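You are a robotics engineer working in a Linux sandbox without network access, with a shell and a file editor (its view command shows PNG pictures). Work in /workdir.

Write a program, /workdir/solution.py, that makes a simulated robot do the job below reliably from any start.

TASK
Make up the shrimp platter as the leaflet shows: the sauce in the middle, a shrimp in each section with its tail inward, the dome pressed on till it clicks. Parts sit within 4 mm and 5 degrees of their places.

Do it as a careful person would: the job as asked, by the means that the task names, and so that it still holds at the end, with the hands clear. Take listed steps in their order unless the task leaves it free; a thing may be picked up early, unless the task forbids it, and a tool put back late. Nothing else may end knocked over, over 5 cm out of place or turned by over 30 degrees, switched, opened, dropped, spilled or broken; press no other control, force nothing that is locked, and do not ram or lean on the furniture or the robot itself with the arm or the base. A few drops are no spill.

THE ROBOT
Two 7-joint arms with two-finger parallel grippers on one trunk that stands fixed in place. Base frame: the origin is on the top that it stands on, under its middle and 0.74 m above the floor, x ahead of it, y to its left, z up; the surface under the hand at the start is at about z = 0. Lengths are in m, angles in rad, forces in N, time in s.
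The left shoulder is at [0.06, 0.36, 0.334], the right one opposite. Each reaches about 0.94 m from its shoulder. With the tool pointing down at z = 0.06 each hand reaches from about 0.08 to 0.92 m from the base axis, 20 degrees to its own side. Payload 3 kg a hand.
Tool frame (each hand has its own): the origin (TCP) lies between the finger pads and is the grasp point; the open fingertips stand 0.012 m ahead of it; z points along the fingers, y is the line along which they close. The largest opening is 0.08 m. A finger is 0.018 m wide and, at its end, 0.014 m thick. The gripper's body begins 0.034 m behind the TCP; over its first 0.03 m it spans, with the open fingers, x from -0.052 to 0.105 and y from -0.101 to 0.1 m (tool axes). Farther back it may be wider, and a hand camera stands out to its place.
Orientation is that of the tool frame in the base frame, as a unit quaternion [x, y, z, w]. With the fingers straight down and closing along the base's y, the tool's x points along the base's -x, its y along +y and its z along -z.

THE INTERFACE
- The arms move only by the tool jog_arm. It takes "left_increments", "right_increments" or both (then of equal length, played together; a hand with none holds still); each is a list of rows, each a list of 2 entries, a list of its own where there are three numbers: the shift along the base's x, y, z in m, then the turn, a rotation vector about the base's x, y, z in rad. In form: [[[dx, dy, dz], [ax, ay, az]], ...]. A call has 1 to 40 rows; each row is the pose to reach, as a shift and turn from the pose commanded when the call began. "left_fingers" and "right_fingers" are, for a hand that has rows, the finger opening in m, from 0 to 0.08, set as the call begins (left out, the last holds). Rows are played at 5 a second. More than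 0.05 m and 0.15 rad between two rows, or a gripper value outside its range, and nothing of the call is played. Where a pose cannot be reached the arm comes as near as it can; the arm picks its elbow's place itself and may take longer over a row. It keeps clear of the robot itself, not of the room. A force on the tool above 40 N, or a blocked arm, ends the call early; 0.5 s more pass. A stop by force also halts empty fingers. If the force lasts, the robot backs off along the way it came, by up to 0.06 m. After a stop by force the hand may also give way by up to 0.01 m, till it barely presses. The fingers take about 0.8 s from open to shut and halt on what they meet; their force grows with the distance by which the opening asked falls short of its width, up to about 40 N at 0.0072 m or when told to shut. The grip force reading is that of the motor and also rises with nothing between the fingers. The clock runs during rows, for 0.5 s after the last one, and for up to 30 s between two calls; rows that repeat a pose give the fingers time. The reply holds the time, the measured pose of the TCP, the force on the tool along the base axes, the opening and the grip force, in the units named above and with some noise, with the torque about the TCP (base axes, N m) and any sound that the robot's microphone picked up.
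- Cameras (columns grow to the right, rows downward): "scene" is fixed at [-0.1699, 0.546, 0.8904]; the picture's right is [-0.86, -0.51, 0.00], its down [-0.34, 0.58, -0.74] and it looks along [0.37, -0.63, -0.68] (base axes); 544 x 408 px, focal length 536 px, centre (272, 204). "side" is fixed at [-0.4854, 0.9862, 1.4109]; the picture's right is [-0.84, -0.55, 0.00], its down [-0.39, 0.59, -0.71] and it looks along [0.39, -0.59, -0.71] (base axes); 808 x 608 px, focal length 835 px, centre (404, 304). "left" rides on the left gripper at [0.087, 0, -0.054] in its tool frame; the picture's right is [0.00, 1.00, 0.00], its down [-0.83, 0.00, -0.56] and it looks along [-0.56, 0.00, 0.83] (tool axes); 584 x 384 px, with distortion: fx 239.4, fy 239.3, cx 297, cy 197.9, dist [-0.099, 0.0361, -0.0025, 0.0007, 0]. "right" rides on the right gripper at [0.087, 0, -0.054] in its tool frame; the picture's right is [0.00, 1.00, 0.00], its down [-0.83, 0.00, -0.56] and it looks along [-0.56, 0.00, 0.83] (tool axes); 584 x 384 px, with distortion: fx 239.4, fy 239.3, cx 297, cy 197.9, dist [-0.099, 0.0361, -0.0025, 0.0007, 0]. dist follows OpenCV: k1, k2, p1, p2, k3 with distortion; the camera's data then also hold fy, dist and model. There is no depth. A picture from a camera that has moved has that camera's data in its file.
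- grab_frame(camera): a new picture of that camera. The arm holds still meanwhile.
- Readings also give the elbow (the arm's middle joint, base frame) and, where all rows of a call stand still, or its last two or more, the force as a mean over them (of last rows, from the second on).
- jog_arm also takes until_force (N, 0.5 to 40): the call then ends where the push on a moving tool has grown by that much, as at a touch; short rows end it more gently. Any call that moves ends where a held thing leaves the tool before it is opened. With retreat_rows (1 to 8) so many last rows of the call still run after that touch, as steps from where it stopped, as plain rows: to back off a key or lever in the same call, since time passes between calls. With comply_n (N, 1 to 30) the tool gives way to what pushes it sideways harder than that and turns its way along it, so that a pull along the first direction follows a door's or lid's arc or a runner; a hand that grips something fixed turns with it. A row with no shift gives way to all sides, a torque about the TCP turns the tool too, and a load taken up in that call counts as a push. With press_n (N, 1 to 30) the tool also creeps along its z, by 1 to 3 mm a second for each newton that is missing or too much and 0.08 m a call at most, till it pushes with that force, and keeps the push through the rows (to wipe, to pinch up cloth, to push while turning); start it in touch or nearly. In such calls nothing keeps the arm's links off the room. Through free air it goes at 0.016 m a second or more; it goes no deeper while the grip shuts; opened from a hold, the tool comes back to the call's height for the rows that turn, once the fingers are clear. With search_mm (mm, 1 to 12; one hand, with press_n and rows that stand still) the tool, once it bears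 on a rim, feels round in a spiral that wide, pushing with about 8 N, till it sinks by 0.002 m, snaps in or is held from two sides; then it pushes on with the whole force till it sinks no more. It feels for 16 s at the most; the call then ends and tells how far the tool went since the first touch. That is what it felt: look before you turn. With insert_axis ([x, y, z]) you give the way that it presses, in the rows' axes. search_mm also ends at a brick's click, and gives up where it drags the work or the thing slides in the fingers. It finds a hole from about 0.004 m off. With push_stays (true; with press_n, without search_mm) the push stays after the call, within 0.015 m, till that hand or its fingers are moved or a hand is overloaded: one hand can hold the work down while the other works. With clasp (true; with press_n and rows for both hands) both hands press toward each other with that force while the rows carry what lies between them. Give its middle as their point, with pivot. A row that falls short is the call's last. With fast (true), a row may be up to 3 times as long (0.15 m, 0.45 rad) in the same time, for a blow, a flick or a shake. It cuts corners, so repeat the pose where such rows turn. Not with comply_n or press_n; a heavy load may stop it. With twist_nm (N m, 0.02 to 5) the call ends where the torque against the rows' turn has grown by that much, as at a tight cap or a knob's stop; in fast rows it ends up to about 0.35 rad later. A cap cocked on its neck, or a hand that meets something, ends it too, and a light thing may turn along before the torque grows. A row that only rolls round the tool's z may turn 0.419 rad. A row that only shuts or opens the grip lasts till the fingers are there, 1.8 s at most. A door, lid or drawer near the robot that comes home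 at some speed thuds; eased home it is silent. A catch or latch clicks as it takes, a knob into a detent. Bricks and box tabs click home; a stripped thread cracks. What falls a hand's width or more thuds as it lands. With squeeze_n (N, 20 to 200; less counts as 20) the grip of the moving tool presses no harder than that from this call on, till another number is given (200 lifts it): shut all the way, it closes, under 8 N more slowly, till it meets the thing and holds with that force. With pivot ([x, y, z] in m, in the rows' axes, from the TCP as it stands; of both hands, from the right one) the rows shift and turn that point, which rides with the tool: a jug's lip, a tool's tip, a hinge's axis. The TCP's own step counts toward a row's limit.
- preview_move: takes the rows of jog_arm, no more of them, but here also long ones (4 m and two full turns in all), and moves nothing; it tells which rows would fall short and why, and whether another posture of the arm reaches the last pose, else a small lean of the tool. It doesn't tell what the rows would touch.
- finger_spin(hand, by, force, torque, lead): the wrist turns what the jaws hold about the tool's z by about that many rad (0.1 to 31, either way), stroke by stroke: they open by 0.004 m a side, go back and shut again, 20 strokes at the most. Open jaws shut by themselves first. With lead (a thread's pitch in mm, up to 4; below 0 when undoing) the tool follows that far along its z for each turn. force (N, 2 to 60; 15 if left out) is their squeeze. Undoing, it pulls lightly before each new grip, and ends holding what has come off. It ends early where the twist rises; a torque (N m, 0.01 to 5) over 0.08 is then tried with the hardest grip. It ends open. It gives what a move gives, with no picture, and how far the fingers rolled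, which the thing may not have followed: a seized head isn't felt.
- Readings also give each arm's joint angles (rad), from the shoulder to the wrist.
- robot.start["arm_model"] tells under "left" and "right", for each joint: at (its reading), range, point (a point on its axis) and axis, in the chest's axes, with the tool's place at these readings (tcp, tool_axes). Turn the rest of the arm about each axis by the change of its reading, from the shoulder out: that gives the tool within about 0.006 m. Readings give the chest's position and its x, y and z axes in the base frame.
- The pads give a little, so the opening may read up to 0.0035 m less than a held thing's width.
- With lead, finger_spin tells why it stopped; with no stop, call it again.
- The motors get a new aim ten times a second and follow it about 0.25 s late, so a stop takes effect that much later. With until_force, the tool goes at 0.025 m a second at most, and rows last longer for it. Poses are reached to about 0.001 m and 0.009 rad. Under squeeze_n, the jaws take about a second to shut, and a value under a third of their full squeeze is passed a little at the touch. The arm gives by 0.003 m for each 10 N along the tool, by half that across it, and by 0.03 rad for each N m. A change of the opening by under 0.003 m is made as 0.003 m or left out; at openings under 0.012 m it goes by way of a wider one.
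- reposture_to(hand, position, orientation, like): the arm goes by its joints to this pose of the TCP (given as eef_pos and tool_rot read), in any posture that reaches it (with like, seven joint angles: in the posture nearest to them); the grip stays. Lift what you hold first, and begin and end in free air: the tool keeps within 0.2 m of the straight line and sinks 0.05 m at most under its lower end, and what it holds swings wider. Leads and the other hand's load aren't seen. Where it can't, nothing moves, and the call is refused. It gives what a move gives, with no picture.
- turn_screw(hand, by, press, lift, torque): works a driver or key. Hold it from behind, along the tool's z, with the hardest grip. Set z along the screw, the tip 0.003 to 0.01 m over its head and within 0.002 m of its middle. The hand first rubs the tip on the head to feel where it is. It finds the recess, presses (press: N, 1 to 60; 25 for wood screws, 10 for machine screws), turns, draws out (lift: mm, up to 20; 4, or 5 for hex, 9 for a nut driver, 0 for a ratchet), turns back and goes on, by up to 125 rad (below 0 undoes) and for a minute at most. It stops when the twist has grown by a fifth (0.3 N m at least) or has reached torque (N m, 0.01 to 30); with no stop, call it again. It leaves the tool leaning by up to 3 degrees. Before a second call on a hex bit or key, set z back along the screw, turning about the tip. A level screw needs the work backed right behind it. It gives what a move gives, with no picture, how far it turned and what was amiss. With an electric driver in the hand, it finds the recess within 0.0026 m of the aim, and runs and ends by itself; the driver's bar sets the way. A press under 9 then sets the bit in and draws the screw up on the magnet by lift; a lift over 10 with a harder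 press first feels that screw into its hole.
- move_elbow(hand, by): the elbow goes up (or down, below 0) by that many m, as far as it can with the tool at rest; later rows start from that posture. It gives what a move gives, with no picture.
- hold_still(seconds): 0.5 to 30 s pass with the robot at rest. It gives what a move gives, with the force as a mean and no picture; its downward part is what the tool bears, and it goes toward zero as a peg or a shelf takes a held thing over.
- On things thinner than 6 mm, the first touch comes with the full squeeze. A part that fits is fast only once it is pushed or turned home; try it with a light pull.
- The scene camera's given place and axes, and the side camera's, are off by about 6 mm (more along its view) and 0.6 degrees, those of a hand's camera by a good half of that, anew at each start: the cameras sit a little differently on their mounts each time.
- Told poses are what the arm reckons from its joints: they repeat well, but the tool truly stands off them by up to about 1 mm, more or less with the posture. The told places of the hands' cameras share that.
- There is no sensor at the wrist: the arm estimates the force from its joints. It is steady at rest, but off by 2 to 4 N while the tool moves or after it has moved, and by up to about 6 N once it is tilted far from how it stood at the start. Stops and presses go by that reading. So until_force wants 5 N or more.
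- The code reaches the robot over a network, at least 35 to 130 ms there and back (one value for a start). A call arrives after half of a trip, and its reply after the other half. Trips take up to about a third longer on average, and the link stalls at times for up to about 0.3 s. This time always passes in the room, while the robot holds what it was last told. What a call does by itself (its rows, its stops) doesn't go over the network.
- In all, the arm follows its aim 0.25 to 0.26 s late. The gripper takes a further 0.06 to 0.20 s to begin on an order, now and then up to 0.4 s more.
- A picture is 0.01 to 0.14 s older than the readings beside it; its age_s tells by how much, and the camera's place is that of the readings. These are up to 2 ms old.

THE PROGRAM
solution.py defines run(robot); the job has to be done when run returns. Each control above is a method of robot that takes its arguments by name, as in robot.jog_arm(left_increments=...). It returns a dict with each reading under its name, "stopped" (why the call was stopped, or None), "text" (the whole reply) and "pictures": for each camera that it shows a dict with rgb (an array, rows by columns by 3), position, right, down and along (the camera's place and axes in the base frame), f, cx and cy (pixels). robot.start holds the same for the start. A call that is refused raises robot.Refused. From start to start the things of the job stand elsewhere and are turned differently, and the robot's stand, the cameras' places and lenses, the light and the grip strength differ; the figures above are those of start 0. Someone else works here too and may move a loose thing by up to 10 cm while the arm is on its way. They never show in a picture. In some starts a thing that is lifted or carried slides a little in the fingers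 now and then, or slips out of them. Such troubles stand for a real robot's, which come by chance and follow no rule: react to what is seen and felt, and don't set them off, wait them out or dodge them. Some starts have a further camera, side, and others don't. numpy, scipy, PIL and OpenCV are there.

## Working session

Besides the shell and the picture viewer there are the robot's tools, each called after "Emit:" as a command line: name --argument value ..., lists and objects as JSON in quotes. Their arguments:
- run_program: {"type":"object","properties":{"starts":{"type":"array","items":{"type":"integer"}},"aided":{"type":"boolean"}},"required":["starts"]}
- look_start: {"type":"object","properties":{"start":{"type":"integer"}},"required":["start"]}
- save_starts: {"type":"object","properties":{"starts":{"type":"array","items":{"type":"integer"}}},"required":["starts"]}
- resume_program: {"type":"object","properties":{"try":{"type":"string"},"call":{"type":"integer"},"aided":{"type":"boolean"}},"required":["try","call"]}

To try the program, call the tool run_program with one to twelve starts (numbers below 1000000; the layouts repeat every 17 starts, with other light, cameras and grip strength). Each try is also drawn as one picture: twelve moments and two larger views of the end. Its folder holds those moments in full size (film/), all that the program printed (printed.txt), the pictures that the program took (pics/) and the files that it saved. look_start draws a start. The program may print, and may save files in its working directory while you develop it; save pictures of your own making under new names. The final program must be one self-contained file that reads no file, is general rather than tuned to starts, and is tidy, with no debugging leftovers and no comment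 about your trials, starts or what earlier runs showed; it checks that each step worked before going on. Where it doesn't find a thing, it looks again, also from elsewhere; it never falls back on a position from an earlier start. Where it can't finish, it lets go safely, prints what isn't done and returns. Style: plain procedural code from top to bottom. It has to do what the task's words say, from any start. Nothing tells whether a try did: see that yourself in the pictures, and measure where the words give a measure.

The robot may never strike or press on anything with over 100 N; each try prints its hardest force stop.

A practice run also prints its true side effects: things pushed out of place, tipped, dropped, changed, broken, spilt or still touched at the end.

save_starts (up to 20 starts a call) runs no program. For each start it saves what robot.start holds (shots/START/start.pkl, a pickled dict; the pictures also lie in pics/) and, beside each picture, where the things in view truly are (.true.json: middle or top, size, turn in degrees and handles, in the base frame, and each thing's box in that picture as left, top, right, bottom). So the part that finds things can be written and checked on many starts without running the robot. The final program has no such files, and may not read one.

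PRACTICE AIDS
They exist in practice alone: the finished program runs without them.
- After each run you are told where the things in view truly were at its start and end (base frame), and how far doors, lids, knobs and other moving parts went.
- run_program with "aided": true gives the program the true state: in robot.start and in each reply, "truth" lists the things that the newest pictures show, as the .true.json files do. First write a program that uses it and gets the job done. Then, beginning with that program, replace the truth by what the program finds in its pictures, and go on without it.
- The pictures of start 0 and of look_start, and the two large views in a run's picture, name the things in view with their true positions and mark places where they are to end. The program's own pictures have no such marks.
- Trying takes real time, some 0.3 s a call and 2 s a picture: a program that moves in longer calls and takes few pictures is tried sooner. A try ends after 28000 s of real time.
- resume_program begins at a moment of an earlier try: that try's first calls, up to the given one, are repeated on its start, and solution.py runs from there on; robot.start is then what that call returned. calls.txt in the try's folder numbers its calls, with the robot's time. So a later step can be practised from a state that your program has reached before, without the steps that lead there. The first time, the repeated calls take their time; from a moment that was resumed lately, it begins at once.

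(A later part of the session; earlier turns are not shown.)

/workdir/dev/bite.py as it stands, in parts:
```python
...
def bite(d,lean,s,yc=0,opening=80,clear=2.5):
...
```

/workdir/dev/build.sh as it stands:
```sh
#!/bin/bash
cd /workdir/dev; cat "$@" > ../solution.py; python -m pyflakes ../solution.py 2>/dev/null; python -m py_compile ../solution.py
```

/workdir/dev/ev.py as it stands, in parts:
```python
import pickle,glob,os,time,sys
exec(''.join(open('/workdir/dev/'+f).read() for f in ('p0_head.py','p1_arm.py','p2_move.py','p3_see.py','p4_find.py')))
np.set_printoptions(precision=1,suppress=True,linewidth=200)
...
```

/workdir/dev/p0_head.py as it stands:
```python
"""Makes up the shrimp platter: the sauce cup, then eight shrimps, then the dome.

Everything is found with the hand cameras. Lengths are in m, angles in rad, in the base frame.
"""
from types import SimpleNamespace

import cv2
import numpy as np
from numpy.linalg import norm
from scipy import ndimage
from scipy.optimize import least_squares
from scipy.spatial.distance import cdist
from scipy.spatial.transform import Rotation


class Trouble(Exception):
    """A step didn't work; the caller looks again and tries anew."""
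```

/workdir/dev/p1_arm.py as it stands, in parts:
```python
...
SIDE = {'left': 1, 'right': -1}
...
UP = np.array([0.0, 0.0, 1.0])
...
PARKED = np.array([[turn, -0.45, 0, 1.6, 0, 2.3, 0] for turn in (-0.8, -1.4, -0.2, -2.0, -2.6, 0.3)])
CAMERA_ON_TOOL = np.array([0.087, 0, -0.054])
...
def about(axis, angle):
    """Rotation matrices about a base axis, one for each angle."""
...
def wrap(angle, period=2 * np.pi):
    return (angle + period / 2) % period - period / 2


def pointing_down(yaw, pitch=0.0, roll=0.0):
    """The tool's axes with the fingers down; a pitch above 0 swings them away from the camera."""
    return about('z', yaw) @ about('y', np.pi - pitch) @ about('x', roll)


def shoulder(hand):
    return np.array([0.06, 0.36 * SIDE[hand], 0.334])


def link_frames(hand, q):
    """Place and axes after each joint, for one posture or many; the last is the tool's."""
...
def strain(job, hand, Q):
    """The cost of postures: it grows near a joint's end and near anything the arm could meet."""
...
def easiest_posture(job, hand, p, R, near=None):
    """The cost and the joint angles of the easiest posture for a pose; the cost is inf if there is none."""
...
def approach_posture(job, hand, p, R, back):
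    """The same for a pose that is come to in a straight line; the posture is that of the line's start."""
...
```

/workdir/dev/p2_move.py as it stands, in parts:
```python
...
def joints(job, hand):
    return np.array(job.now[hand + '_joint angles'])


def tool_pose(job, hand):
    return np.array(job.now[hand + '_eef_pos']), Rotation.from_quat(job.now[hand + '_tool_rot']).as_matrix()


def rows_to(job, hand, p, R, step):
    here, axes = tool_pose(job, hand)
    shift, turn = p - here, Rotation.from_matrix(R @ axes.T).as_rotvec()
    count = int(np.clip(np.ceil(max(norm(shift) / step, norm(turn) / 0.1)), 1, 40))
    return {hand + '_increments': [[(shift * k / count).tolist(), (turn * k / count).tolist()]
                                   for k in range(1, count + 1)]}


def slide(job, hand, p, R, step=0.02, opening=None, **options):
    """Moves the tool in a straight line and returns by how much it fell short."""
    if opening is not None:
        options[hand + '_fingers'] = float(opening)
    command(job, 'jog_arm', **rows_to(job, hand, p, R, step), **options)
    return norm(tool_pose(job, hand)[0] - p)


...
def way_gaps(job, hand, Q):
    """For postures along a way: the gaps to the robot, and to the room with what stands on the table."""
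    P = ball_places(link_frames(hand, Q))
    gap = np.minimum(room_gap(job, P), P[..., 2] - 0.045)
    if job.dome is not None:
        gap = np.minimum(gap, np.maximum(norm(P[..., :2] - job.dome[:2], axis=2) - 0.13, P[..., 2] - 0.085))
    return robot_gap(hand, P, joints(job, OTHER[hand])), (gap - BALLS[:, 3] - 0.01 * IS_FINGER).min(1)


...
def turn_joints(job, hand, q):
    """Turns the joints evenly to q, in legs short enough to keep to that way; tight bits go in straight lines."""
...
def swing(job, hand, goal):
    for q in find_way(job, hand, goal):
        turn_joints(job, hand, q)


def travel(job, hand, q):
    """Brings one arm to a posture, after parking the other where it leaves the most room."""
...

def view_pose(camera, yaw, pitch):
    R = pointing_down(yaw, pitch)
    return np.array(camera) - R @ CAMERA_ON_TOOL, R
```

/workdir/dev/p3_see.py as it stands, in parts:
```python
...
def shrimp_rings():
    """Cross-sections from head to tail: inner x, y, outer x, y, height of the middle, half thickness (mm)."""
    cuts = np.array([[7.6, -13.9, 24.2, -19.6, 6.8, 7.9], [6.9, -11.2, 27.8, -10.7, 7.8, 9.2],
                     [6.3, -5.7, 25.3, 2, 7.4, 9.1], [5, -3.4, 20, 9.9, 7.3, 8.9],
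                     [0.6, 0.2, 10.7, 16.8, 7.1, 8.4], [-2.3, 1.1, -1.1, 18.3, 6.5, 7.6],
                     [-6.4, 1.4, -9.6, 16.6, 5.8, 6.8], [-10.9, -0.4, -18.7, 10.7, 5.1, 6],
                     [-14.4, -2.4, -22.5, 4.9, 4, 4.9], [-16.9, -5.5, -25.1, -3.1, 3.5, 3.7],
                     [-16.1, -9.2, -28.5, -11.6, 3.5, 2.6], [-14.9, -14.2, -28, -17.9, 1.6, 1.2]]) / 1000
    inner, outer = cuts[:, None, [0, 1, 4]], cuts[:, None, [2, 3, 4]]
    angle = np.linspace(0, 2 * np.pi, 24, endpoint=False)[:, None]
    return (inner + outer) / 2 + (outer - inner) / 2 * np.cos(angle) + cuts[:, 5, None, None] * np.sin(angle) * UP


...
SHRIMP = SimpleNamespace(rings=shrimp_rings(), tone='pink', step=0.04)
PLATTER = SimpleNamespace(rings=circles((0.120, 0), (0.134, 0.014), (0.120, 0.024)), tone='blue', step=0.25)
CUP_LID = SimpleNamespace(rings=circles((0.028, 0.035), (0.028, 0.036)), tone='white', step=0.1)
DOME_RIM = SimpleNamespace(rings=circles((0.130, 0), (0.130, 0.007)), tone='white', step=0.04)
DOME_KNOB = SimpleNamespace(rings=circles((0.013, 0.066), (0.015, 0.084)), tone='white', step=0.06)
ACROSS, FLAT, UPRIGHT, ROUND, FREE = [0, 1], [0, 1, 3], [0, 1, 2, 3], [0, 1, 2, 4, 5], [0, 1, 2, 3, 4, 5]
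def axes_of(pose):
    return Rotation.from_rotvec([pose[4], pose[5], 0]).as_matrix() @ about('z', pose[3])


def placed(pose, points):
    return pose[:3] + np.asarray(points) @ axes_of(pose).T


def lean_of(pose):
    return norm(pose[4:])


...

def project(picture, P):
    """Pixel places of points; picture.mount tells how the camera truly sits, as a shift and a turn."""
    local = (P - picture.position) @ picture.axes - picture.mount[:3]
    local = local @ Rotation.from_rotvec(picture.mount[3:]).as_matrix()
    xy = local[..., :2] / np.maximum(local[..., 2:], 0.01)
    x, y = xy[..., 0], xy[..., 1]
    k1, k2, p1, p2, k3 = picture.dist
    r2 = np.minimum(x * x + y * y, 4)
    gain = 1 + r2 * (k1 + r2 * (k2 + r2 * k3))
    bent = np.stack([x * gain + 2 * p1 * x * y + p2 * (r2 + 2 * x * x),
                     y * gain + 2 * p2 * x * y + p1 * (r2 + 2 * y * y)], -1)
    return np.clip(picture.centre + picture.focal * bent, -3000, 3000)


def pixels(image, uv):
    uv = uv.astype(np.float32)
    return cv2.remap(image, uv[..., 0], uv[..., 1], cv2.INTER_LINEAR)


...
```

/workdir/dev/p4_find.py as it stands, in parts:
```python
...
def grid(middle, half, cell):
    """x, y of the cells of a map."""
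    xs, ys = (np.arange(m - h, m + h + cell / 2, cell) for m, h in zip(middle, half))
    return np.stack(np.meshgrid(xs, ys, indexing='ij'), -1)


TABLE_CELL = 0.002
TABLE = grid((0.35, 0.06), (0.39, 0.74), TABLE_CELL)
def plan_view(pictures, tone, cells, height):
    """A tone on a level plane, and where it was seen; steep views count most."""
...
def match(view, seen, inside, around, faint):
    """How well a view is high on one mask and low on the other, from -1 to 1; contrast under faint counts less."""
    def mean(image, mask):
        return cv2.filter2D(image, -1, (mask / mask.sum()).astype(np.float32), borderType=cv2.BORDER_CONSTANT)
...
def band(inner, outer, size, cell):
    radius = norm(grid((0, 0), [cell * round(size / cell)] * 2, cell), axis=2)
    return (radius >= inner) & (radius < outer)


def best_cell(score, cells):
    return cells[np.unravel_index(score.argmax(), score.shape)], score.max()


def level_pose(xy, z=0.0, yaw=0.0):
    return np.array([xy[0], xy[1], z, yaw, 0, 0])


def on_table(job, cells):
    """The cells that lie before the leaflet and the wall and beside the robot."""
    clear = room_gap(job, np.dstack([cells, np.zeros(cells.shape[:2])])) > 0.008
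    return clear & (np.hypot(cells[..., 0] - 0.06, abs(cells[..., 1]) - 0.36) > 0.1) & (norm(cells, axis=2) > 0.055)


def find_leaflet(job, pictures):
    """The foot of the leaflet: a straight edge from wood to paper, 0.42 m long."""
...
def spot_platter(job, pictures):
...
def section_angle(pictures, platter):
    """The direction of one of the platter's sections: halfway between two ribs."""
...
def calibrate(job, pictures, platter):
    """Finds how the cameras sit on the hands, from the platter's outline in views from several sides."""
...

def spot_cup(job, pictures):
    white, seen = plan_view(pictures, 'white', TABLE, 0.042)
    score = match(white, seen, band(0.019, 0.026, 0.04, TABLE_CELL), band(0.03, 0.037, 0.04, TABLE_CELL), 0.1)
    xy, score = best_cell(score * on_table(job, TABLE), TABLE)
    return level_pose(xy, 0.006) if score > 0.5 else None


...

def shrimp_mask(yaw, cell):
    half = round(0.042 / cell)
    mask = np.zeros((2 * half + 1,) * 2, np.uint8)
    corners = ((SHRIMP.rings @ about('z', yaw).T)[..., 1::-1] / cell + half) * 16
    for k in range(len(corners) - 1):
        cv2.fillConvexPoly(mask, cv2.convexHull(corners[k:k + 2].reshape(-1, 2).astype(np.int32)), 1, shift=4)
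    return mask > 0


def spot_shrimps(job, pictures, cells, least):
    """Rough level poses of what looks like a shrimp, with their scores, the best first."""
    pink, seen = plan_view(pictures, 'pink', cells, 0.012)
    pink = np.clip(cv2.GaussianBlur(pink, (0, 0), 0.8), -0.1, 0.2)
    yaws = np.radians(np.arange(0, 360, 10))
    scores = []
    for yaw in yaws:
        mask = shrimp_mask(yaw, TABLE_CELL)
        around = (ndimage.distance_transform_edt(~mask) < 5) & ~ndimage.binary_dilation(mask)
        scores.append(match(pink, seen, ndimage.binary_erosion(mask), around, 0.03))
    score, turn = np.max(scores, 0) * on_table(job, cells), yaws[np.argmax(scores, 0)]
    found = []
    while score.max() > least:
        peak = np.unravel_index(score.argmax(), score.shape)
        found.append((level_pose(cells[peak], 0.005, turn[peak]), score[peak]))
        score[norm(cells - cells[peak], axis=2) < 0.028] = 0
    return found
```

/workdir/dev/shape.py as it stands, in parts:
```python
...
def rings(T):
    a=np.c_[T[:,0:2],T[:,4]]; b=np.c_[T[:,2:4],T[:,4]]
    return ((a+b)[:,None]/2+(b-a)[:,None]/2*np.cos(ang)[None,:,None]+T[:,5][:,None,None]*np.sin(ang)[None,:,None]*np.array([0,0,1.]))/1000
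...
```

```bash
cd /workdir/dev; python - <<'E'
from bite import *
for d,s in ((135,0),(150,4),(165,6),(180,6),(180,-4)):
    print(d,s,[(np.round(b[3][:2]).tolist(),round(b[2])) for l in (-30,0,30) if (b:=bite(d,l,s))])
print([(np.round(b[3][:2]).tolist(),round(b[2])) for l in (-30,0,30) if (b:=bite(0,l,-17,17,29))])
E
grep -h -i "sound\|click\|thud\|hear" /workdir/runs/*/printed.txt /workdir/runs/*/calls.txt 2>/dev/null | cut -c1-250 | sort | uniq -c | sort -rn | head -8; ls /workdir/runs | tail -5
```

```text
135 0 [([4.0, -4.0], 51), ([4.0, -4.0], 52), ([4.0, -4.0], 51)]
150 4 [([2.0, -6.0], 53), ([2.0, -6.0], 53), ([2.0, -6.0], 53)]
165 6 [([2.0, -7.0], 53), ([1.0, -7.0], 54), ([1.0, -7.0], 53)]
180 6 [([1.0, -6.0], 54), ([-0.0, -6.0], 56), ([0.0, -6.0], 54)]
180 -4 [([2.0, 4.0], 50), ([1.0, 4.0], 52), ([1.0, 4.0], 49)]
[([17.0, -17.0], 21), ([17.0, -17.0], 21), ([17.0, -17.0], 20)]
012_start7
014_start107
014_start109
014_start114
014_start2
```

```bash
cd /workdir/dev; python - <<'E'
s=open('p2_move.py').read()
s=s.replace("norm(P[..., :2] - job.dome[:2], axis=2) - 0.13, P[..., 2] - 0.085))","norm(P[..., :2] - job.dome.pose[:2], axis=2) - 0.13, P[..., 2] - 0.1))")
s=s.replace(s[s.index('def view_pose'):],'''def go_to(job, hand, p, R, q, opening=None):
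    """Brings the tool to a pose in free air; q is a posture at or near that pose."""
    if abs(q - joints(job, hand)).max() > 0.3:
        travel(job, hand, q)
    if slide(job, hand, p, R, opening=opening) > 0.008 or job.now['stopped']:
        raise Trouble(job.now['stopped'] or 'the arm falls short')


def draw_back(job, hand, by):
    """Moves the tool back along its fingers."""
    p, R = tool_pose(job, hand)
    slide(job, hand, p - by * R[:, 2], R, step=0.012)


''')
open('p2_move.py','w').write(s)

s=open('p3_see.py').read()
s=s.replace("[-16.1, -9.2, -28.5, -11.6, 3.5, 2.6], [-14.9, -14.2, -28, -17.9, 1.6, 1.2]]) / 1000","[-16.1, -9.2, -28.5, -11.6, 3.5, 2.6], [-14.9, -14.2, -28, -17.9, 1.6, 1.2]]) / 996")
s=s.replace('''def project(picture, P):''','''def look_from(job, hand, camera, yaw, pitch):
    """A list with a picture from this place of the camera; it is empty if the arm can't get there."""
    R = pointing_down(yaw, pitch)
    cost, q = easiest_posture(job, hand, camera - R @ CAMERA_ON_TOOL, R)
    if cost > 6:
        return []
    travel(job, hand, q)
    if job.now[hand + '_finger_gap'] < 0.07:
        set_fingers(job, hand, 0.08)
    return [take_picture(job, hand)]


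def project(picture, P):''')
open('p3_see.py','w').write(s)

s=open('p4_find.py').read()
s=s.replace(s[s.index('def spot_cup'):s.index('def shrimp_mask')],'''def find_board(job, pictures):
    """The cutting board as a rectangle, and a map of what else isn't bare wood."""
    blue, seen = plan_view(pictures, 'blue', TABLE, 0.008)
    blue = cv2.medianBlur(blue, 5)
    near = seen & on_table(job, TABLE) & (norm(TABLE - job.platter[:2], axis=2) > 0.142)
    patches, count = ndimage.label(ndimage.binary_opening(near & (blue > 0.65), iterations=4))
    boxes = [cv2.minAreaRect(TABLE[patches == k + 1].astype(np.float32)) for k in range(count)]
    boxes = [box for box in boxes if norm(np.sort(box[1]) - [0.255, 0.28]) < 0.05]
    if not boxes:
        raise Trouble('the cutting board is not seen')
    middle, size, turn = min(boxes, key=lambda box: norm(np.sort(box[1]) - [0.255, 0.28]))
    board = SimpleNamespace(middle=np.array(middle), half=np.array(size) / 2, axes=about('z', np.radians(turn))[:2, :2])
    other = near & (blue > 0.25) & ~on_board(board, TABLE, 0.01)
    for thing in things(job):
        other &= norm(TABLE - thing.pose[:2], axis=2) > thing.kind.radius + 0.005
    return board, ndimage.binary_erosion(ndimage.binary_closing(other, iterations=10), iterations=4)


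def on_board(board, xy, margin):
    return (abs((xy - board.middle) @ board.axes) < board.half + margin).all(-1)


def spot_cup(job, pictures, cells):
    white, seen = plan_view(pictures, 'white', cells, 0.042)
    score = match(white, seen, band(0.019, 0.026, 0.04, TABLE_CELL), band(0.03, 0.037, 0.04, TABLE_CELL), 0.1)
    xy, score = best_cell(score * on_table(job, cells), cells)
    return [level_pose(xy, 0.006)] if score > 0.5 else []


def spot_dome(job, pictures, cells):
    beside = band(0.116, 0.122, 0.14, TABLE_CELL) | band(0.132, 0.138, 0.14, TABLE_CELL)
    best = (0.8, [])
    for height in (0, 0.014, 0.028):
        white, seen = plan_view(pictures, 'white', cells, height + 0.005)
        rim = match(np.clip(white - cv2.GaussianBlur(white, (0, 0), 4), -0.15, 0.15), seen,
                    band(0.125, 0.129, 0.14, TABLE_CELL), beside, 0.01)
        white, seen = plan_view(pictures, 'white', cells, height + 0.08)
        knob = match(white, seen, band(0, 0.012, 0.03, TABLE_CELL), band(0.02, 0.028, 0.03, TABLE_CELL), 0.05)
        xy, score = best_cell((rim + ndimage.maximum_filter(knob, 3)) * on_table(job, cells), cells)
        if score > best[0]:
            best = score, [level_pose(xy, height)]
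    return best[1]


''')
s=s.replace('''def spot_shrimps(job, pictures, cells, least):
    """Rough level poses of what looks like a shrimp, with their scores, the best first."""''','''def spot_shrimps(job, pictures, cells, least=0.6):
    """Rough level poses of what looks like a shrimp, the best first."""''')
s=s.replace("found.append((level_pose(cells[peak], 0.005, turn[peak]), score[peak]))","found.append(level_pose(cells[peak], 0.005, turn[peak]))")
open('p4_find.py','w').write(s)
E
cat > p5_things.py <<'E'
# ---------------------------------------------------------------- the things and their places

def grips(holds, pitches, follows):
    """Ways to take a thing. A hold is the point between the pads (mm, in the thing's axes), the direction in which
    they close (degrees), the opening to come with and the width there (mm), and its cost."""
    return [SimpleNamespace(hold=hold, point=np.array(hold[:3]) / 1000, yaw=np.radians(hold[3] + flip), follow=follow,
                            pitch=np.radians(pitch), opening=hold[4] / 1000, width=hold[5] / 1000,
                            cost=hold[6] + abs(pitch) / 12)
            for hold in holds for flip in (-90, 90) for pitch in pitches for follow in follows]


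# With one finger in its hollow a shrimp is held exactly and there is room to let go in a section.
# The other holds only fetch it from where that hold can't be had.
IN_HOLLOW = (-3.5, 7, 7, 95, 30, 20, 0)
FETCHING = [(17, -17, 7, 0, 31, 21, 5), (2, -6, 7, 150, 70, 53, 5), (4, -4, 7, 135, 68, 51, 5.5),
            (1, -7, 7, 165, 70, 53, 5.5), (0, -6, 7, 180, 70, 55, 6), (1, 4, 7, 180, 70, 51, 7)]
# For each kind: how it is spotted and fitted, its upright columns (x, y, top, radius), and its grips.
A_SHRIMP = SimpleNamespace(
    name='shrimp', spot=spot_shrimps, shapes=[SHRIMP], free=FREE, radius=0.034, middle=0.008,
    columns=np.c_[SHRIMP.rings.mean(1)[:, :2], SHRIMP.rings[..., 2].max(1), np.full(12, 0.01)],
    grips=grips([IN_HOLLOW], [0], (0.26, 0.12, 0)) + grips(FETCHING, (0, -12, 12, -24, 24, -36), (0.26, 0)))
A_CUP = SimpleNamespace(
    name='sauce cup', spot=spot_cup, shapes=[CUP_LID], free=ROUND, radius=0.04, middle=0.018,
    columns=np.array([[0, 0, 0.04, 0.03]]),
    grips=grips([(0, 0, 21.5, turn, 76, 54, 0) for turn in range(0, 180, 20)], (0, -15, 15, -30), [0.26]))
A_DOME = SimpleNamespace(
    name='dome', spot=spot_dome, shapes=[DOME_RIM, DOME_KNOB], free=ROUND, radius=0.135, middle=0.042,
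    columns=np.array([[0, 0, 0.066, 0.132], [0, 0, 0.086, 0.018]]),
    grips=grips([(0, 0, 71, turn, 56, 28, 0) for turn in range(0, 180, 30)], (0, -8, -16, 8), [0.26]))


def new_thing(kind, pose):
    return SimpleNamespace(kind=kind, pose=pose, failed=[])


def things(job):
    return [job.cup, job.dome] + job.shrimps


def middle(thing):
    return placed(thing.pose, thing.kind.middle * UP)


def sections(job):
    """The poses in which the shrimps are to lie: head outward, tail inward."""
    return [level_pose(job.platter[:3] + about('z', yaw) @ [0.0865, 0, 0], 0.007, yaw)
            for yaw in job.platter[3] + np.arange(8) * np.pi / 4]


def off_centre(job, thing):
    return norm(middle(thing)[:2] - job.platter[:2])


def cup_is_in(job):
    return off_centre(job, job.cup) < 0.0028 and lean_of(job.cup.pose) < 0.06 and job.cup.pose[2] < 0.011


def shrimp_is_in(job, shrimp):
    return lean_of(shrimp.pose) < 0.07 and any(
        norm(middle(shrimp)[:2] - place[:2]) < 0.0028 and abs(wrap(shrimp.pose[3] - place[3])) < 0.06
        for place in sections(job))


def free_sections(job, shrimp):
    return [place for place in sections(job)
            if all(norm(other.pose[:2] - place[:2]) > 0.045 for other in job.shrimps if other is not shrimp)]


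def locate(job, pictures, thing):
    """Finds a thing anew in close pictures, where it was or near by."""
    kind = thing.kind
    pose, share = fit(pictures, kind.shapes, thing.pose, kind.free, (12, 8, 5, 3, 2))
    if share < 0.8:
        cells = grid(thing.pose[:2], [0.11 + kind.radius] * 2, TABLE_CELL)
        others = [other for other in job.shrimps if other is not thing]
        for rough in kind.spot(job, pictures, cells):
            if all(norm(rough[:2] - other.pose[:2]) > 0.02 for other in others):
                pose, share = max((pose, share), fit(pictures, kind.shapes, rough, kind.free, (12, 8, 5, 3, 2)),
                                  key=lambda found: found[1])
    if share < 0.62:
        raise Trouble(f'the {kind.name} is not where it was seen')
    thing.pose = pose


def locate_platter(job, pictures):
    pose, share = fit(pictures, [PLATTER], job.platter, ACROSS, (5, 3, 2))
    if share < 0.6 or norm(pose[:2] - job.platter[:2]) > 0.006:
        raise Trouble('the platter is not where it was seen')
    job.platter = pose


def look_at_platter(job, hand):
    toward = np.arctan2(*(job.platter[:3] - shoulder(hand))[1::-1])
    pictures = []
    for turn, pitch, height in ((-1.4, -0.35, 0.25), (0, -0.45, 0.21), (1.4, -0.35, 0.25)):
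        camera = job.platter[:3] + about('z', toward + turn) @ [-0.015 - 0.12 * height, 0, height]
        pictures += look_from(job, hand, camera, toward + turn, pitch)
    return pictures


def check_platter(job, pictures):
    """Measures the platter and all that lies on it."""
    if not pictures:
        raise Trouble('no view of the platter can be had')
    locate_platter(job, pictures)
    job.platter[3] = section_angle(pictures, job.platter)
    for thing in things(job):
        if off_centre(job, thing) < 0.13:
            locate(job, pictures, thing)


def survey(job):
    """Looks over the whole table and finds everything; each time it looks from other places."""
    pictures = []
    for hand, side in SIDE.items():
        for x, y, z, yaw, pitch in ((0.38, 0.1, 0.45, 0, -0.35), (0.36, 0.44, 0.45, 0, -0.35), (0.2, 0.15, 0.4, -0.5, -0.6)):
            change = job.random.uniform(-1, 1, 4) * [0.03, 0.05, 0.02, 0.3] * (job.surveys > 0)
            pictures += look_from(job, hand, [x, y * side, z] + change[:3], yaw * side + change[3], pitch)
    job.surveys += 1
    job.leaflet = find_leaflet(job, pictures)
    job.platter = spot_platter(job, pictures)
    domes = spot_dome(job, pictures, TABLE)
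    cups = spot_cup(job, pictures, TABLE)
    if not domes or not cups:
        raise Trouble('the dome or the sauce cup is not seen')
    job.dome, job.cup = new_thing(A_DOME, domes[0]), new_thing(A_CUP, cups[0])
    close = look_at_platter(job, 'right') + look_at_platter(job, 'left')
    job.platter = calibrate(job, pictures + close, job.platter)
    shrimps = spot_shrimps(job, pictures, TABLE, max(0.55, 0.8 - 0.04 * job.surveys))
    job.shrimps = [new_thing(A_SHRIMP, pose) for pose in shrimps if norm(pose[:2] - cups[0][:2]) > 0.03][:8]
    job.board, job.clutter = find_board(job, pictures)
    check_platter(job, close)


E
cat > p6_grip.py <<'E'
# ---------------------------------------------------------------- taking and setting down

def ground(job, xy, without):
    """The height of what lies at these places, leaving out one thing."""
    local = xy - job.platter[:2]
    radius = norm(local, axis=-1)
    rib = abs(wrap(np.arctan2(local[..., 1], local[..., 0]) - job.platter[3] - np.pi / 8, np.pi / 4)) * radius < 0.003
    height = np.select([radius < 0.027, radius < 0.034, radius < 0.115, radius < 0.122, radius < 0.136],
                       [0.007, 0.02, 0.007 + 0.0045 * rib, 0.024, 0.014], 0.008 * on_board(job.board, xy, 0.002))
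    for thing in things(job):
        if thing is not without:
            for top, width in zip(placed(thing.pose, thing.kind.columns[:, :3]), thing.kind.columns[:, 3]):
                height = np.maximum(height, top[2] * (norm(xy - top[:2], axis=-1) < width))
    return height


def cluttered(job, xy):
    return pixels(job.clutter.astype(np.float32), ((xy - TABLE[0, 0]) / TABLE_CELL)[None, :, ::-1])[0] > 0.5


def hand_points(grip):
    """Points on the underside of the hand, in its axes: first those of the fingertips, then the others."""
    tips = [[x, s * y, 0.012] for s in (-1, 1) for x in np.linspace(-0.009, 0.009, 5)
            for y in np.linspace(grip.width / 2, grip.opening / 2 + 0.014, 7)]
    flanks = [[x, s * (grip.opening / 2 + out), z] for s in (-1, 1) for x in (-0.01, 0.01)
              for out, z in ((0.018, 0), (0.026, -0.012))]
    body = [[x, y, -0.034] for x in (-0.02, 0.02) for y in np.linspace(-0.1, 0.1, 11)]
    body += [[x, y, -0.037] for x in (-0.05, 0.06, 0.08, 0.1) for y in (-0.02, 0, 0.02)]
    return np.array(tips), np.array(flanks + body)


def tool_for(pose, grip):
    """The tool's pose for a grip on a thing at this pose; it follows the thing's lean, sideways only so far."""
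    axes = axes_of(pose) @ pointing_down(grip.yaw)
    roll = np.arctan(axes[2, 1] / axes[2, 2])
    axes = axes @ about('x', np.clip(roll, -grip.follow, grip.follow) - roll)
    return placed(pose, grip.point) - 0.0085 * axes[:, 2], axes @ about('y', -grip.pitch)


def grip_place(job, thing, grip):
    """The tool's pose for a grip, raised off what lies under it, and what the grip costs there."""
    p, R = tool_for(thing.pose, grip)
    tips, body = (p + points @ R.T for points in hand_points(grip))
    rise = max(0, (ground(job, tips[:, :2], thing) + 0.002 - tips[:, 2]).max())
    room = (body[:, 2] + rise - ground(job, body[:, :2], thing)).min()
    low = np.r_[tips, body][np.r_[tips, body][:, 2] < 0.038]
    askew = abs(R[:, 1] @ axes_of(thing.pose)[:, 2])
    cost = grip.cost + 600 * rise + askew * grip.width * 400 + 4 * cluttered(job, np.r_[low[:, :2], [p[:2]]]).any()
    cost += sum(1.5 * (failed.hold == grip.hold) + 1.5 * (failed is grip) for failed in thing.failed)
    return p + rise * UP, R, cost + 20 * (rise > 0.005) if room > 0.003 and rise < 0.008 else np.inf


def choose_grip(job, thing, onward):
    """The easiest hand, grip and posture to take a thing with; onward tells what it costs to go on from there."""
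    options = sorted(((*grip_place(job, thing, grip), grip) for grip in thing.kind.grips), key=lambda option: option[2])
    least, best = np.inf, None
    for p, R, cost, grip in options:
        if cost >= least:
            break
        for hand in SIDE:
            effort, q = approach_posture(job, hand, p, R, -0.07 * R[:, 2])
            if cost + effort < least:
                total = cost + effort + 0.1 * abs(q - joints(job, hand)).max() + onward(hand, grip, q)
                if total < least:
                    least, best = total, (hand, grip, q)
    if best is None:
        raise Trouble(f'no hand can get at the {thing.kind.name}')
    return best


def come_over(job, thing, onward):
    """Brings a hand over a thing, till two looks in a row agree on how it lies."""
    moved, agreed = True, False
    for look in range(8):
        if moved:
            hand, grip, q = choose_grip(job, thing, onward)
        p, R, cost = grip_place(job, thing, grip)
        go_to(job, hand, p - (0.07 if moved else 0.045) * R[:, 2], R, q if moved else joints(job, hand), grip.opening)
        before = placed(thing.pose, thing.kind.columns[:, :3]), axes_of(thing.pose)[:, 2]
        locate(job, [take_picture(job, hand)], thing)
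        shift = norm(placed(thing.pose, thing.kind.columns[:, :3]) - before[0], axis=1).max()
        agreed = not moved and shift < 0.003
        moved = (shift > 0.009 or norm(axes_of(thing.pose)[:, 2] - before[1]) > 0.1
                 or grip_place(job, thing, grip)[2] > cost + 2)
        if agreed and not moved:
            return hand, grip
    raise Trouble(f'the {thing.kind.name} does not lie still')


def take(job, thing, onward, squeeze):
    """Grips a thing and lifts it clear; the fingers are asked to shut by squeeze more than it lets them."""
    for _ in range(6):
        hand, grip = come_over(job, thing, onward)
        p, R, _ = grip_place(job, thing, grip)
        thing.failed.append(grip)
        if not in_reach(job, hand, p, R):
            thing.failed.append(grip)
            continue
        slide(job, hand, p - 0.018 * R[:, 2], R, step=0.005, until_force=8)
        if not job.now['stopped'] and feel_down(job, hand, p, R) < 0.0025 and not job.now['stopped']:
            asked = grip.width - squeeze
            for _ in range(3):
                gap = set_fingers(job, hand, asked)
                if gap - asked > 0.4 * squeeze:
                    job.held = SimpleNamespace(thing=thing, hand=hand, grip=grip, gap=gap, asked=asked, taken=(p, R))
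                    job.held.inside = tool_pose(job, hand), thing.pose
                    slide(job, hand, p + 0.012 * UP - 0.055 * R[:, 2], R, step=0.008)
                    check_hold(job)
                    return job.held
                asked -= 0.0031
            set_fingers(job, hand, grip.opening)
        draw_back(job, hand, 0.05)
    raise Trouble(f'the {thing.kind.name} could not be gripped')


def check_hold(job):
    held = job.held
    if job.now[held.hand + '_finger_gap'] - held.asked < 0.3 * (held.gap - held.asked):
        job.held = None
        raise Trouble(f'the {held.thing.kind.name} has slipped out of the fingers')


def follow_hold(job, picture=None):
    """Sets the held thing's pose from the tool's, and from a picture if that shows it well: it may have slid."""
    held, kind = job.held, job.held.thing.kind
    check_hold(job)
    (p0, R0), pose = held.inside
    p, R = tool_pose(job, held.hand)
    axes = R @ R0.T @ axes_of(pose)
    lean = np.cross(UP, axes[:, 2]) / np.sinc(np.arccos(min(axes[2, 2], 1)) / np.pi)
    level = Rotation.from_rotvec(-lean).as_matrix() @ axes
    pose = np.r_[p + R @ R0.T @ (pose[:3] - p0), np.arctan2(level[1, 0], level[0, 0]), lean[:2]]
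    if picture is not None:
        seen, share = fit([picture], kind.shapes[:1], pose, kind.free, (16, 10, 6, 3, 2))
        pose = seen if share > 0.6 else pose
    held.thing.pose, held.inside = pose, ((p, R), pose)


def carry(job, p, R, q):
    go_to(job, job.held.hand, p, R, q)
    follow_hold(job)


def set_down(job, p, R, opening):
    """Lowers the held thing till it is at the pose or touches, lets go and draws back."""
    hand = job.held.hand
    slide(job, hand, p + 0.015 * UP, R, step=0.006, until_force=8)
    if not job.now['stopped']:
        feel_down(job, hand, p, R)
    follow_hold(job)
    set_fingers(job, hand, opening)
    job.held = None
    draw_back(job, hand, 0.06)


def let_go(job):
    """Puts back what a hand still holds, and lifts both hands."""
    held = job.held
    if held is not None:
        p, R = held.taken
        try:
            check_hold(job)
            if held.thing is job.dome:
                carry_level(job, p)
                R = tool_pose(job, held.hand)[1]
            else:
                cost, q = approach_posture(job, held.hand, p, R, -0.07 * R[:, 2])
                carry(job, p - 0.07 * R[:, 2], R, q)
        except (Trouble, job.robot.Refused):
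            p, R = tool_pose(job, held.hand)
            p[2] = 0.02
        if job.held is not None:
            feel_down(job, held.hand, p, R)
            set_fingers(job, held.hand, held.grip.opening)
            job.held = None
    for hand in SIDE:
        height = tool_pose(job, hand)[0][2]
        if height < 0.13:
            draw_back(job, hand, 0.14 - height)


E
cat > p7_job.py <<'E'
# ---------------------------------------------------------------- the job

def easiest_place(job, hand, grip, poses):
    """Of some poses for a held thing, the one that the hand sets it down in most easily: cost, pose, posture."""
    best = (np.inf, None, None)
    for pose in poses:
        p, R = tool_for(pose, grip)
        body = p + 0.002 * UP + hand_points(grip)[1][8:] @ R.T
        if (body[:, 2] > ground(job, body[:, :2], job.held and job.held.thing)).all():
            cost, q = approach_posture(job, hand, p, R, 0.06 * UP)
            if cost < best[0]:
                best = cost, pose, q
    return best


def put_cup(job):
    """The sauce cup goes into the well in the middle."""
    cup = job.cup
    for _ in range(5):
        if cup_is_in(job):
            return
        wells = [level_pose(job.platter, 0.007, yaw) for yaw in np.arange(8) * np.pi / 4]
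        held = take(job, cup, lambda hand, grip, q: easiest_place(job, hand, grip, wells[::2])[0], 0.004)
        cost, well, q = easiest_place(job, held.hand, held.grip, wells)
        p, R = tool_for(well, held.grip)
        carry(job, p + 0.06 * UP, R, q)
        picture = take_picture(job, held.hand)
        locate_platter(job, [picture])
        follow_hold(job, picture)
        p, R = tool_pose(job, held.hand)
        upright = Rotation.from_rotvec([-cup.pose[4], -cup.pose[5], 0]).as_matrix()
        p = level_pose(job.platter, 0.0065)[:3] + upright @ (p - cup.pose[:3])
        set_down(job, p, upright @ R, held.grip.opening)
        picture = take_picture(job, held.hand)
        locate_platter(job, [picture])
        locate(job, [picture], cup)
    if not cup_is_in(job):
        raise Trouble('the sauce cup does not sit in the middle')


def lay_in_section(job, shrimp, place, q):
    held = job.held
    p, R = tool_for(place, held.grip)
    carry(job, p + 0.05 * UP, R, q)
    picture = take_picture(job, held.hand)
    locate_platter(job, [picture])
    follow_hold(job, picture)
    place = min(sections(job), key=lambda section: norm(section[:2] - place[:2]))
    p, R = tool_pose(job, held.hand)
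    lowest = placed(shrimp.pose, SHRIMP.rings)[..., 2].min()
    turn = about('z', wrap(place[3] - shrimp.pose[3]))
    goal = place[:3] + turn @ (p - middle(shrimp))
    goal[2] = max(0.026, place[2] + p[2] - lowest)
    set_down(job, goal, turn @ R, 0.026)
    picture = take_picture(job, held.hand)
    locate_platter(job, [picture])
    locate(job, [picture], shrimp)


def lay_aside(job, shrimp):
    """Lays the held shrimp flat on a free spot, best on the board, from where it can be taken by its hollow."""
    held = job.held
    around = grid((0, 0), (0.05, 0.05), 0.01).reshape(-1, 2)
    spots = grid((0.32, 0), (0.1, 0.4), 0.02).reshape(-1, 2)
    heights = ground(job, spots[:, None] + around, shrimp)
    free = (np.ptp(heights, axis=1) == 0) & (heights[:, 0] < 0.01) & ~cluttered(job, spots)
    order = np.argsort(norm(spots - job.board.middle + [0.03, 0], axis=1) + 10 * ~free)
    for k in order[:free.sum():3]:
        poses = [level_pose(spots[k], heights[k, 0], yaw) for yaw in np.arange(8) * np.pi / 4]
        cost, pose, q = easiest_place(job, held.hand, held.grip, poses)
        if cost < 3:
            break
    else:
        raise Trouble('there is no free spot to lay a shrimp on')
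    p, R = tool_for(pose, held.grip)
    carry(job, p + 0.06 * UP, R, q)
    follow_hold(job, take_picture(job, held.hand))
    p, R = tool_pose(job, held.hand)
    lowest = np.r_[placed(shrimp.pose, SHRIMP.rings.reshape(-1, 3)), p + hand_points(held.grip)[0] @ R.T][:, 2].min()
    set_down(job, p + (pose[2] + 0.002 - lowest) * UP, R, held.grip.opening)
    shrimp.pose, shrimp.failed = pose, []


def put_shrimp(job, shrimp):
    places, known = free_sections(job, shrimp), {}

    def best_section(hand, grip):
        if grip.hold != IN_HOLLOW:
            return np.inf, None, None
        if (hand, grip.yaw) not in known:
            known[hand, grip.yaw] = easiest_place(job, hand, grip, places)
        return known[hand, grip.yaw]
    held = take(job, shrimp, lambda hand, grip, q: min(best_section(hand, grip)[0], 4), 0.0035)
    follow_hold(job, take_picture(job, held.hand))
    cost, place, q = best_section(held.hand, held.grip)
    if cost < np.inf and axes_of(shrimp.pose)[:, 2] @ -tool_pose(job, held.hand)[1][:, 2] > np.cos(0.14):
        lay_in_section(job, shrimp, place, q)
    else:
        lay_aside(job, shrimp)


def put_shrimps(job):
    """A shrimp goes into each section; at the end all of them and the cup are measured once more."""
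    checked = True
    for _ in range(30):
        loose = [shrimp for shrimp in job.shrimps if not shrimp_is_in(job, shrimp)]
        if loose:
            put_shrimp(job, min(loose, key=lambda shrimp: norm(shrimp.pose[:2] - job.board.middle)
                                - (off_centre(job, shrimp) < 0.16)))
            checked = False
        elif not checked:
            check_platter(job, look_at_platter(job, 'left') or look_at_platter(job, 'right'))
            put_cup(job)
            checked = True
        elif len(job.shrimps) == 8:
            return
        else:
            raise Trouble(f'only {len(job.shrimps)} shrimps are seen')
    raise Trouble('the shrimps do not come to lie in their places')


def level_way(job, hand, q, goal):
    """The cost and the postures of a way to a point on which the tool turns only about the vertical.

    The way curves round the nearer shoulder, so that a wide load stays clear of the arm's foot.
    """
    p, R = link_frames(hand, q)[-1]
    pivot = min(map(shoulder, SIDE), key=lambda place: norm(place - (p + goal) / 2))
    first, last = (complex(*(end - pivot)[:2]) for end in (p, goal))
    best = (np.inf, None)
    for turn in (0, -0.6, 0.6, -1.2, 1.2):
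        way = [q]
        for part in np.linspace(0, 1, int(norm(goal - p) / 0.06) + 2)[1:]:
            point = first * (last / first) ** part
            cost, posture = easiest_posture(job, hand, np.r_[pivot[:2] + [point.real, point.imag], goal[2]],
                                            about('z', turn * part) @ R, way[-1])
            if cost == np.inf:
                break
            way.append(posture)
        else:
            cost = strain(job, hand, np.array(way)).mean() + 0.2 * norm(way[-1] - q)
            if cost < best[0]:
                best = cost, way[1:]
    return best


def carry_level(job, goal):
    """Carries the held dome over a point, with its rim above the sauce cup."""
    held = job.held
    cost, way = level_way(job, held.hand, joints(job, held.hand), np.r_[goal[:2], 0.14])
    if cost == np.inf:
        raise Trouble('there is no way to carry the dome')
    for q in way:
        turn_joints(job, held.hand, q)
        follow_hold(job)


def put_dome(job):
    dome = job.dome
    over = np.r_[job.platter[:2], 0.14]
    held = take(job, dome, lambda hand, grip, q: level_way(job, hand, q, over)[0], 0.008)
    carry_level(job, over)
    picture = take_picture(job, held.hand)
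    locate_platter(job, [picture])
    follow_hold(job, picture)
    p, R = tool_pose(job, held.hand)
    upright = Rotation.from_rotvec([-dome.pose[4], -dome.pose[5], 0]).as_matrix()
    p, R = level_pose(job.platter, 0.014)[:3] + upright @ (p - dome.pose[:3]), upright @ R
    slide(job, held.hand, p + 0.016 * UP, R, step=0.005, until_force=8)
    feel_down(job, held.hand, p, R)
    print('touch', tool_pose(job, held.hand)[0] - p, job.now['text'][:300])
    command(job, 'jog_arm', **{held.hand + '_increments': [[[0, 0, 0], [0, 0, 0]]] * 15}, press_n=28, insert_axis=[0, 0, -1])
    print('press', tool_pose(job, held.hand)[0] - p, job.now.keys(), job.now['text'])
    slide(job, held.hand, p, R)
    set_fingers(job, held.hand, held.grip.opening)
    follow = job.held = None
    draw_back(job, held.hand, 0.07)
    dome.pose = level_pose(job.platter, 0.014)
    locate(job, [take_picture(job, held.hand)], dome)
    print('dome', dome.pose - job.platter)


def run(robot):
    job = SimpleNamespace(robot=robot, now=robot.start, random=np.random.default_rng(0), surveys=0, wood={},
                          mount={hand: np.zeros(6) for hand in SIDE}, held=None, dome=None,
                          leaflet=SimpleNamespace(foot=np.array([0.48, 0, 0]), yaw=0.0, half_width=1.0))
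    for hand, side in SIDE.items():
        p, R = tool_pose(job, hand)
        slide(job, hand, np.array([0.42, side * max(0.25, side * p[1]), 0.4]), R, step=0.04)
    for _ in range(ROUNDS):
        try:
            survey(job)
            put_cup(job)
            put_shrimps(job)
            put_dome(job)
            break
        except (Trouble, robot.Refused) as trouble:
            print(f'{trouble}; looking again')
            let_go(job)
    for hand in SIDE:
        swing(job, hand, PARKED[0])
E
cat > dbg.py <<'E'


# ======== development logging only
import pickle, time, traceback, builtins
ROUNDS = 4
LOG = open('log.txt', 'w'); NPIC = [0]; JOB = [None]; NCALL = [0]
np.set_printoptions(precision=1, suppress=True, linewidth=200)
def log(*a):
    builtins.print('[%d]' % NCALL[0], *a, file=LOG, flush=True)
def print(*a):
    builtins.print(*a); log('PRINT', *a)
def true_of(job, thing):
    T = [o for o in job.truth if {'shrimp': 'cooked', 'sauce cup': 'cocktail', 'dome': 'dome'}[thing.kind.name] in o['name']]
    if not T: return ''
    o = min(T, key=lambda o: norm(o['centre'] - middle(thing)))
    return 'err %s yaw %.1f tilt %d' % ((middle(thing) - o['centre']) * 1000, wrap(np.degrees(thing.pose[3]) - o['yaw'], 360) if thing.kind is A_SHRIMP else 0, o['tilt'])
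def show(pose): return '(%.4f %.4f %.4f y%.1f l%.1f)' % (*pose[:3], np.degrees(wrap(pose[3])), np.degrees(lean_of(pose)))
_command = command
def command(job, control, **a):
    JOB[0] = job; NCALL[0] += 1
    r = _command(job, control, **a)
    snd = [l for l in r['text'].split('\n') if any(w in l.lower() for w in ('sound', 'click', 'thud', 'hear'))]
    if r['stopped'] or snd: log('  STOP', control, r['stopped'], snd, {k: v for k, v in a.items() if 'increments' not in k})
    return r
_read = read_picture
def read_picture(job, hand, shot):
    p = _read(job, hand, shot); p.n = NPIC[0]; NPIC[0] += 1; return p
def take_picture(job, hand):
    command(job, 'hold_still', seconds=0.5); NCALL[0] += 1
    r = job.robot.grab_frame(camera=hand); job.truth = r.get('truth', [])
    r['now'] = {k: v for k, v in job.now.items() if k not in ('pictures', 'truth', 'arm_model')}
    shot = r['pictures'][hand]; raw = shot['rgb']; shot['rgb'] = cv2.imencode('.png', raw)[1]
    r['state'] = {k: getattr(job, k, None) for k in ('mount', 'wood', 'platter', 'leaflet')}
    pickle.dump(r, open('p%03d.pkl' % NPIC[0], 'wb')); shot['rgb'] = raw
    return read_picture(job, hand, shot)
_fit = fit; LAST = [0]
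def fit(pictures, shapes, pose, free, reaches=(8, 5, 3, 2)):
    r = _fit(pictures, shapes, pose, free, reaches); LAST[0] = r[1]; return r
_locate = locate
def locate(job, pictures, thing):
    b = thing.pose
    try: _locate(job, pictures, thing)
    finally:
        rel = ''
        if off_centre(job, thing) < 0.13:
            s = min(sections(job), key=lambda s: norm(s[:2] - thing.pose[:2])) if thing.kind is A_SHRIMP else job.platter
            rel = 'REL %s %.1f' % ((middle(thing) - s[:3])[:2] @ about('z', s[3])[:2, :2] * 1000, np.degrees(wrap(thing.pose[3] - s[3])) * (thing.kind is A_SHRIMP))
        log(' locate', thing.kind.name, 'pic', [p.n for p in pictures], show(thing.pose), 'moved %.1f share %.2f' % (norm(b[:3] - thing.pose[:3]) * 1000, LAST[0]), true_of(job, thing) if len(pictures) == 1 else '', rel)
_lp = locate_platter
def locate_platter(job, pictures):
    b = job.platter
    try: _lp(job, pictures)
    finally: log(' platter pic', [p.n for p in pictures], show(job.platter), (job.platter - b)[:2] * 1000, 'share %.2f' % LAST[0])
_fh = follow_hold
def follow_hold(job, picture=None):
    _fh(job); b = job.held.thing.pose; t = job.held.thing
    if picture is not None:
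        m = middle(t); pre = true_of(job, t); _fh(job, picture); R = tool_pose(job, job.held.hand)[1]
        log(' in hand pic', picture.n, 'shift', (middle(t) - m) @ R * 1000, 'turn %.1f lean %.1f share %.2f' % (np.degrees(wrap(t.pose[3] - b[3])), np.degrees(lean_of(t.pose)), LAST[0]), 'gap %.1f' % (job.now[job.held.hand + '_finger_gap'] * 1000), '| before', pre, '| after', true_of(job, t))
_cg = choose_grip
def choose_grip(job, thing, onward):
    t = time.process_time(); hand, g, q = _cg(job, thing, onward); p, R, c = grip_place(job, thing, g)
    log('choose', thing.kind.name, show(thing.pose), hand, g.hold, 'yaw %.0f pitch %.0f follow %.2f cost %.1f rise %.1f t %.1f' % (np.degrees(g.yaw), np.degrees(g.pitch), g.follow, c, 1000 * (p - tool_for(thing.pose, g)[0])[2], time.process_time() - t), q)
    return hand, g, q
_fd = feel_down
def feel_down(job, hand, p, R):
    s = _fd(job, hand, p, R); log(' feel', (tool_pose(job, hand)[0] - p) @ R * 1000, 'F', np.array(job.now[hand + '_force'])); return s
_sf = set_fingers
def set_fingers(job, hand, o):
    g = _sf(job, hand, o); log(' fingers %.1f -> %.1f  %.0f N' % (o * 1000, g * 1000, job.now[hand + '_gripper_force'])); return g
_ir = in_reach
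def in_reach(job, hand, p, R):
    NCALL[0] += 1; ok = _ir(job, hand, p, R)
    if not ok: log(' NOT IN REACH', job.robot.preview_move(**rows_to(job, hand, p, R, 0.01))['text'][:300]); NCALL[0] += 1
    return ok
_sv = survey
def survey(job):
    log('survey'); _sv(job)
    log(' found', len(job.shrimps), 'platter', show(job.platter), 'board', job.board.middle * 1000, job.board.half * 2000, 'mount', job.mount['left'] * 1000, job.mount['right'] * 1000)
_run = run
def run(robot):
    t = time.process_time()
    try: _run(robot)
    except Exception: print(traceback.format_exc()[-900:])
    job = JOB[0]; pickle.dump({k: getattr(job, k, None) for k in ('platter',)}, open('end.pkl', 'wb'))
    print('calls', NCALL[0], 'pics', NPIC[0], 'time %.0f cpu %.0f' % (job.now['time'], time.process_time() - t))
E
cat > mk.sh <<'E'
#!/bin/bash
cd /workdir/dev; ./build.sh p0_head.py p1_arm.py p2_move.py p3_see.py p4_find.py p5_things.py p6_grip.py p7_job.py "$@"
E
chmod +x mk.sh; ./mk.sh dbg.py; cd /workdir; python -c "import solution; print(len(solution.A_SHRIMP.grips))"; rm -f log.txt; df -h /workdir | tail -1; du -sh runs
```

```text
150
/dev/vda        252G  2.2G   79G   3% /
637M	runs
```

Emit:
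run_program --starts '[0]' --aided true

```text
start 0: the program ran to its end; ended at 557 s after 383 calls; force stops 0; side effects: none; picture: runs/015_start0/film.png
truly, at the start (base frame, m): blue shrimp platter middle [0.357, -0.011, 0.012], turned -91.0 degrees; cocktail sauce cup middle [0.48, -0.218, 0.026], turned -102.0 degrees; cooked shrimp middle [0.106, -0.104, 0.008], turned -106.0 degrees; cooked shrimp middle [0.131, -0.224, 0.008], turned 96.0 degrees; cooked shrimp middle [0.487, -0.483, 0.008], turned -26.0 degrees; cooked shrimp middle [0.412, -0.306, 0.016], turned 139.0 degrees; cooked shrimp middle [0.269, -0.211, 0.016], turned 107.0 degrees; cooked shrimp middle [0.265, -0.421, 0.016], turned -67.0 degrees; cooked shrimp middle [0.489, -0.302, 0.016], turned 170.0 degrees; cooked shrimp middle [0.259, -0.327, 0.016], turned 15.0 degrees; clear platter dome middle [0.347, 0.299, 0.042], turned 86.0 degrees; shrimp platter leaflet middle [0.633, -0.394, 0.133], turned -90.0 degrees; chicken piece middle [0.367, -0.51, 0.02], turned -97.0 degrees; chicken piece middle [0.367, -0.571, 0.02], turned -70.0 degrees; celery piece middle [0.306, -0.51, 0.017], turned -75.0 degrees; tomato chunk middle [0.367, -0.632, 0.018], turned -97.0 degrees
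truly, at the end (base frame, m): blue shrimp platter middle [0.358, -0.011, 0.012], turned -91.0 degrees; cocktail sauce cup middle [0.356, -0.013, 0.025], turned -57.0 degrees; cooked shrimp middle [0.106, -0.104, 0.008], turned -106.0 degrees; cooked shrimp middle [0.131, -0.224, 0.008], turned 96.0 degrees; cooked shrimp middle [0.487, -0.483, 0.008], turned -26.0 degrees; cooked shrimp middle [0.451, -0.013, 0.015], turned -18.0 degrees; cooked shrimp middle [0.269, -0.211, 0.016], turned 107.0 degrees; cooked shrimp middle [0.265, -0.421, 0.016], turned -67.0 degrees; cooked shrimp middle [0.489, -0.302, 0.016], turned 170.0 degrees; cooked shrimp middle [0.259, -0.327, 0.016], turned 15.0 degrees; clear platter dome middle [0.347, 0.299, 0.042], turned 86.0 degrees
truly, parts that move: third window sash turns from 0 (shut) to 80 (open) degrees: 0 at the start, 0 to 0 on the way, 0 at the end
the shrimp has slipped out of the fingers; looking again
the shrimp has slipped out of the fingers; looking again
the shrimp has slipped out of the fingers; looking again
no hand can get at the shrimp; looking again
calls 383 pics 78 time 557 cpu 46
```

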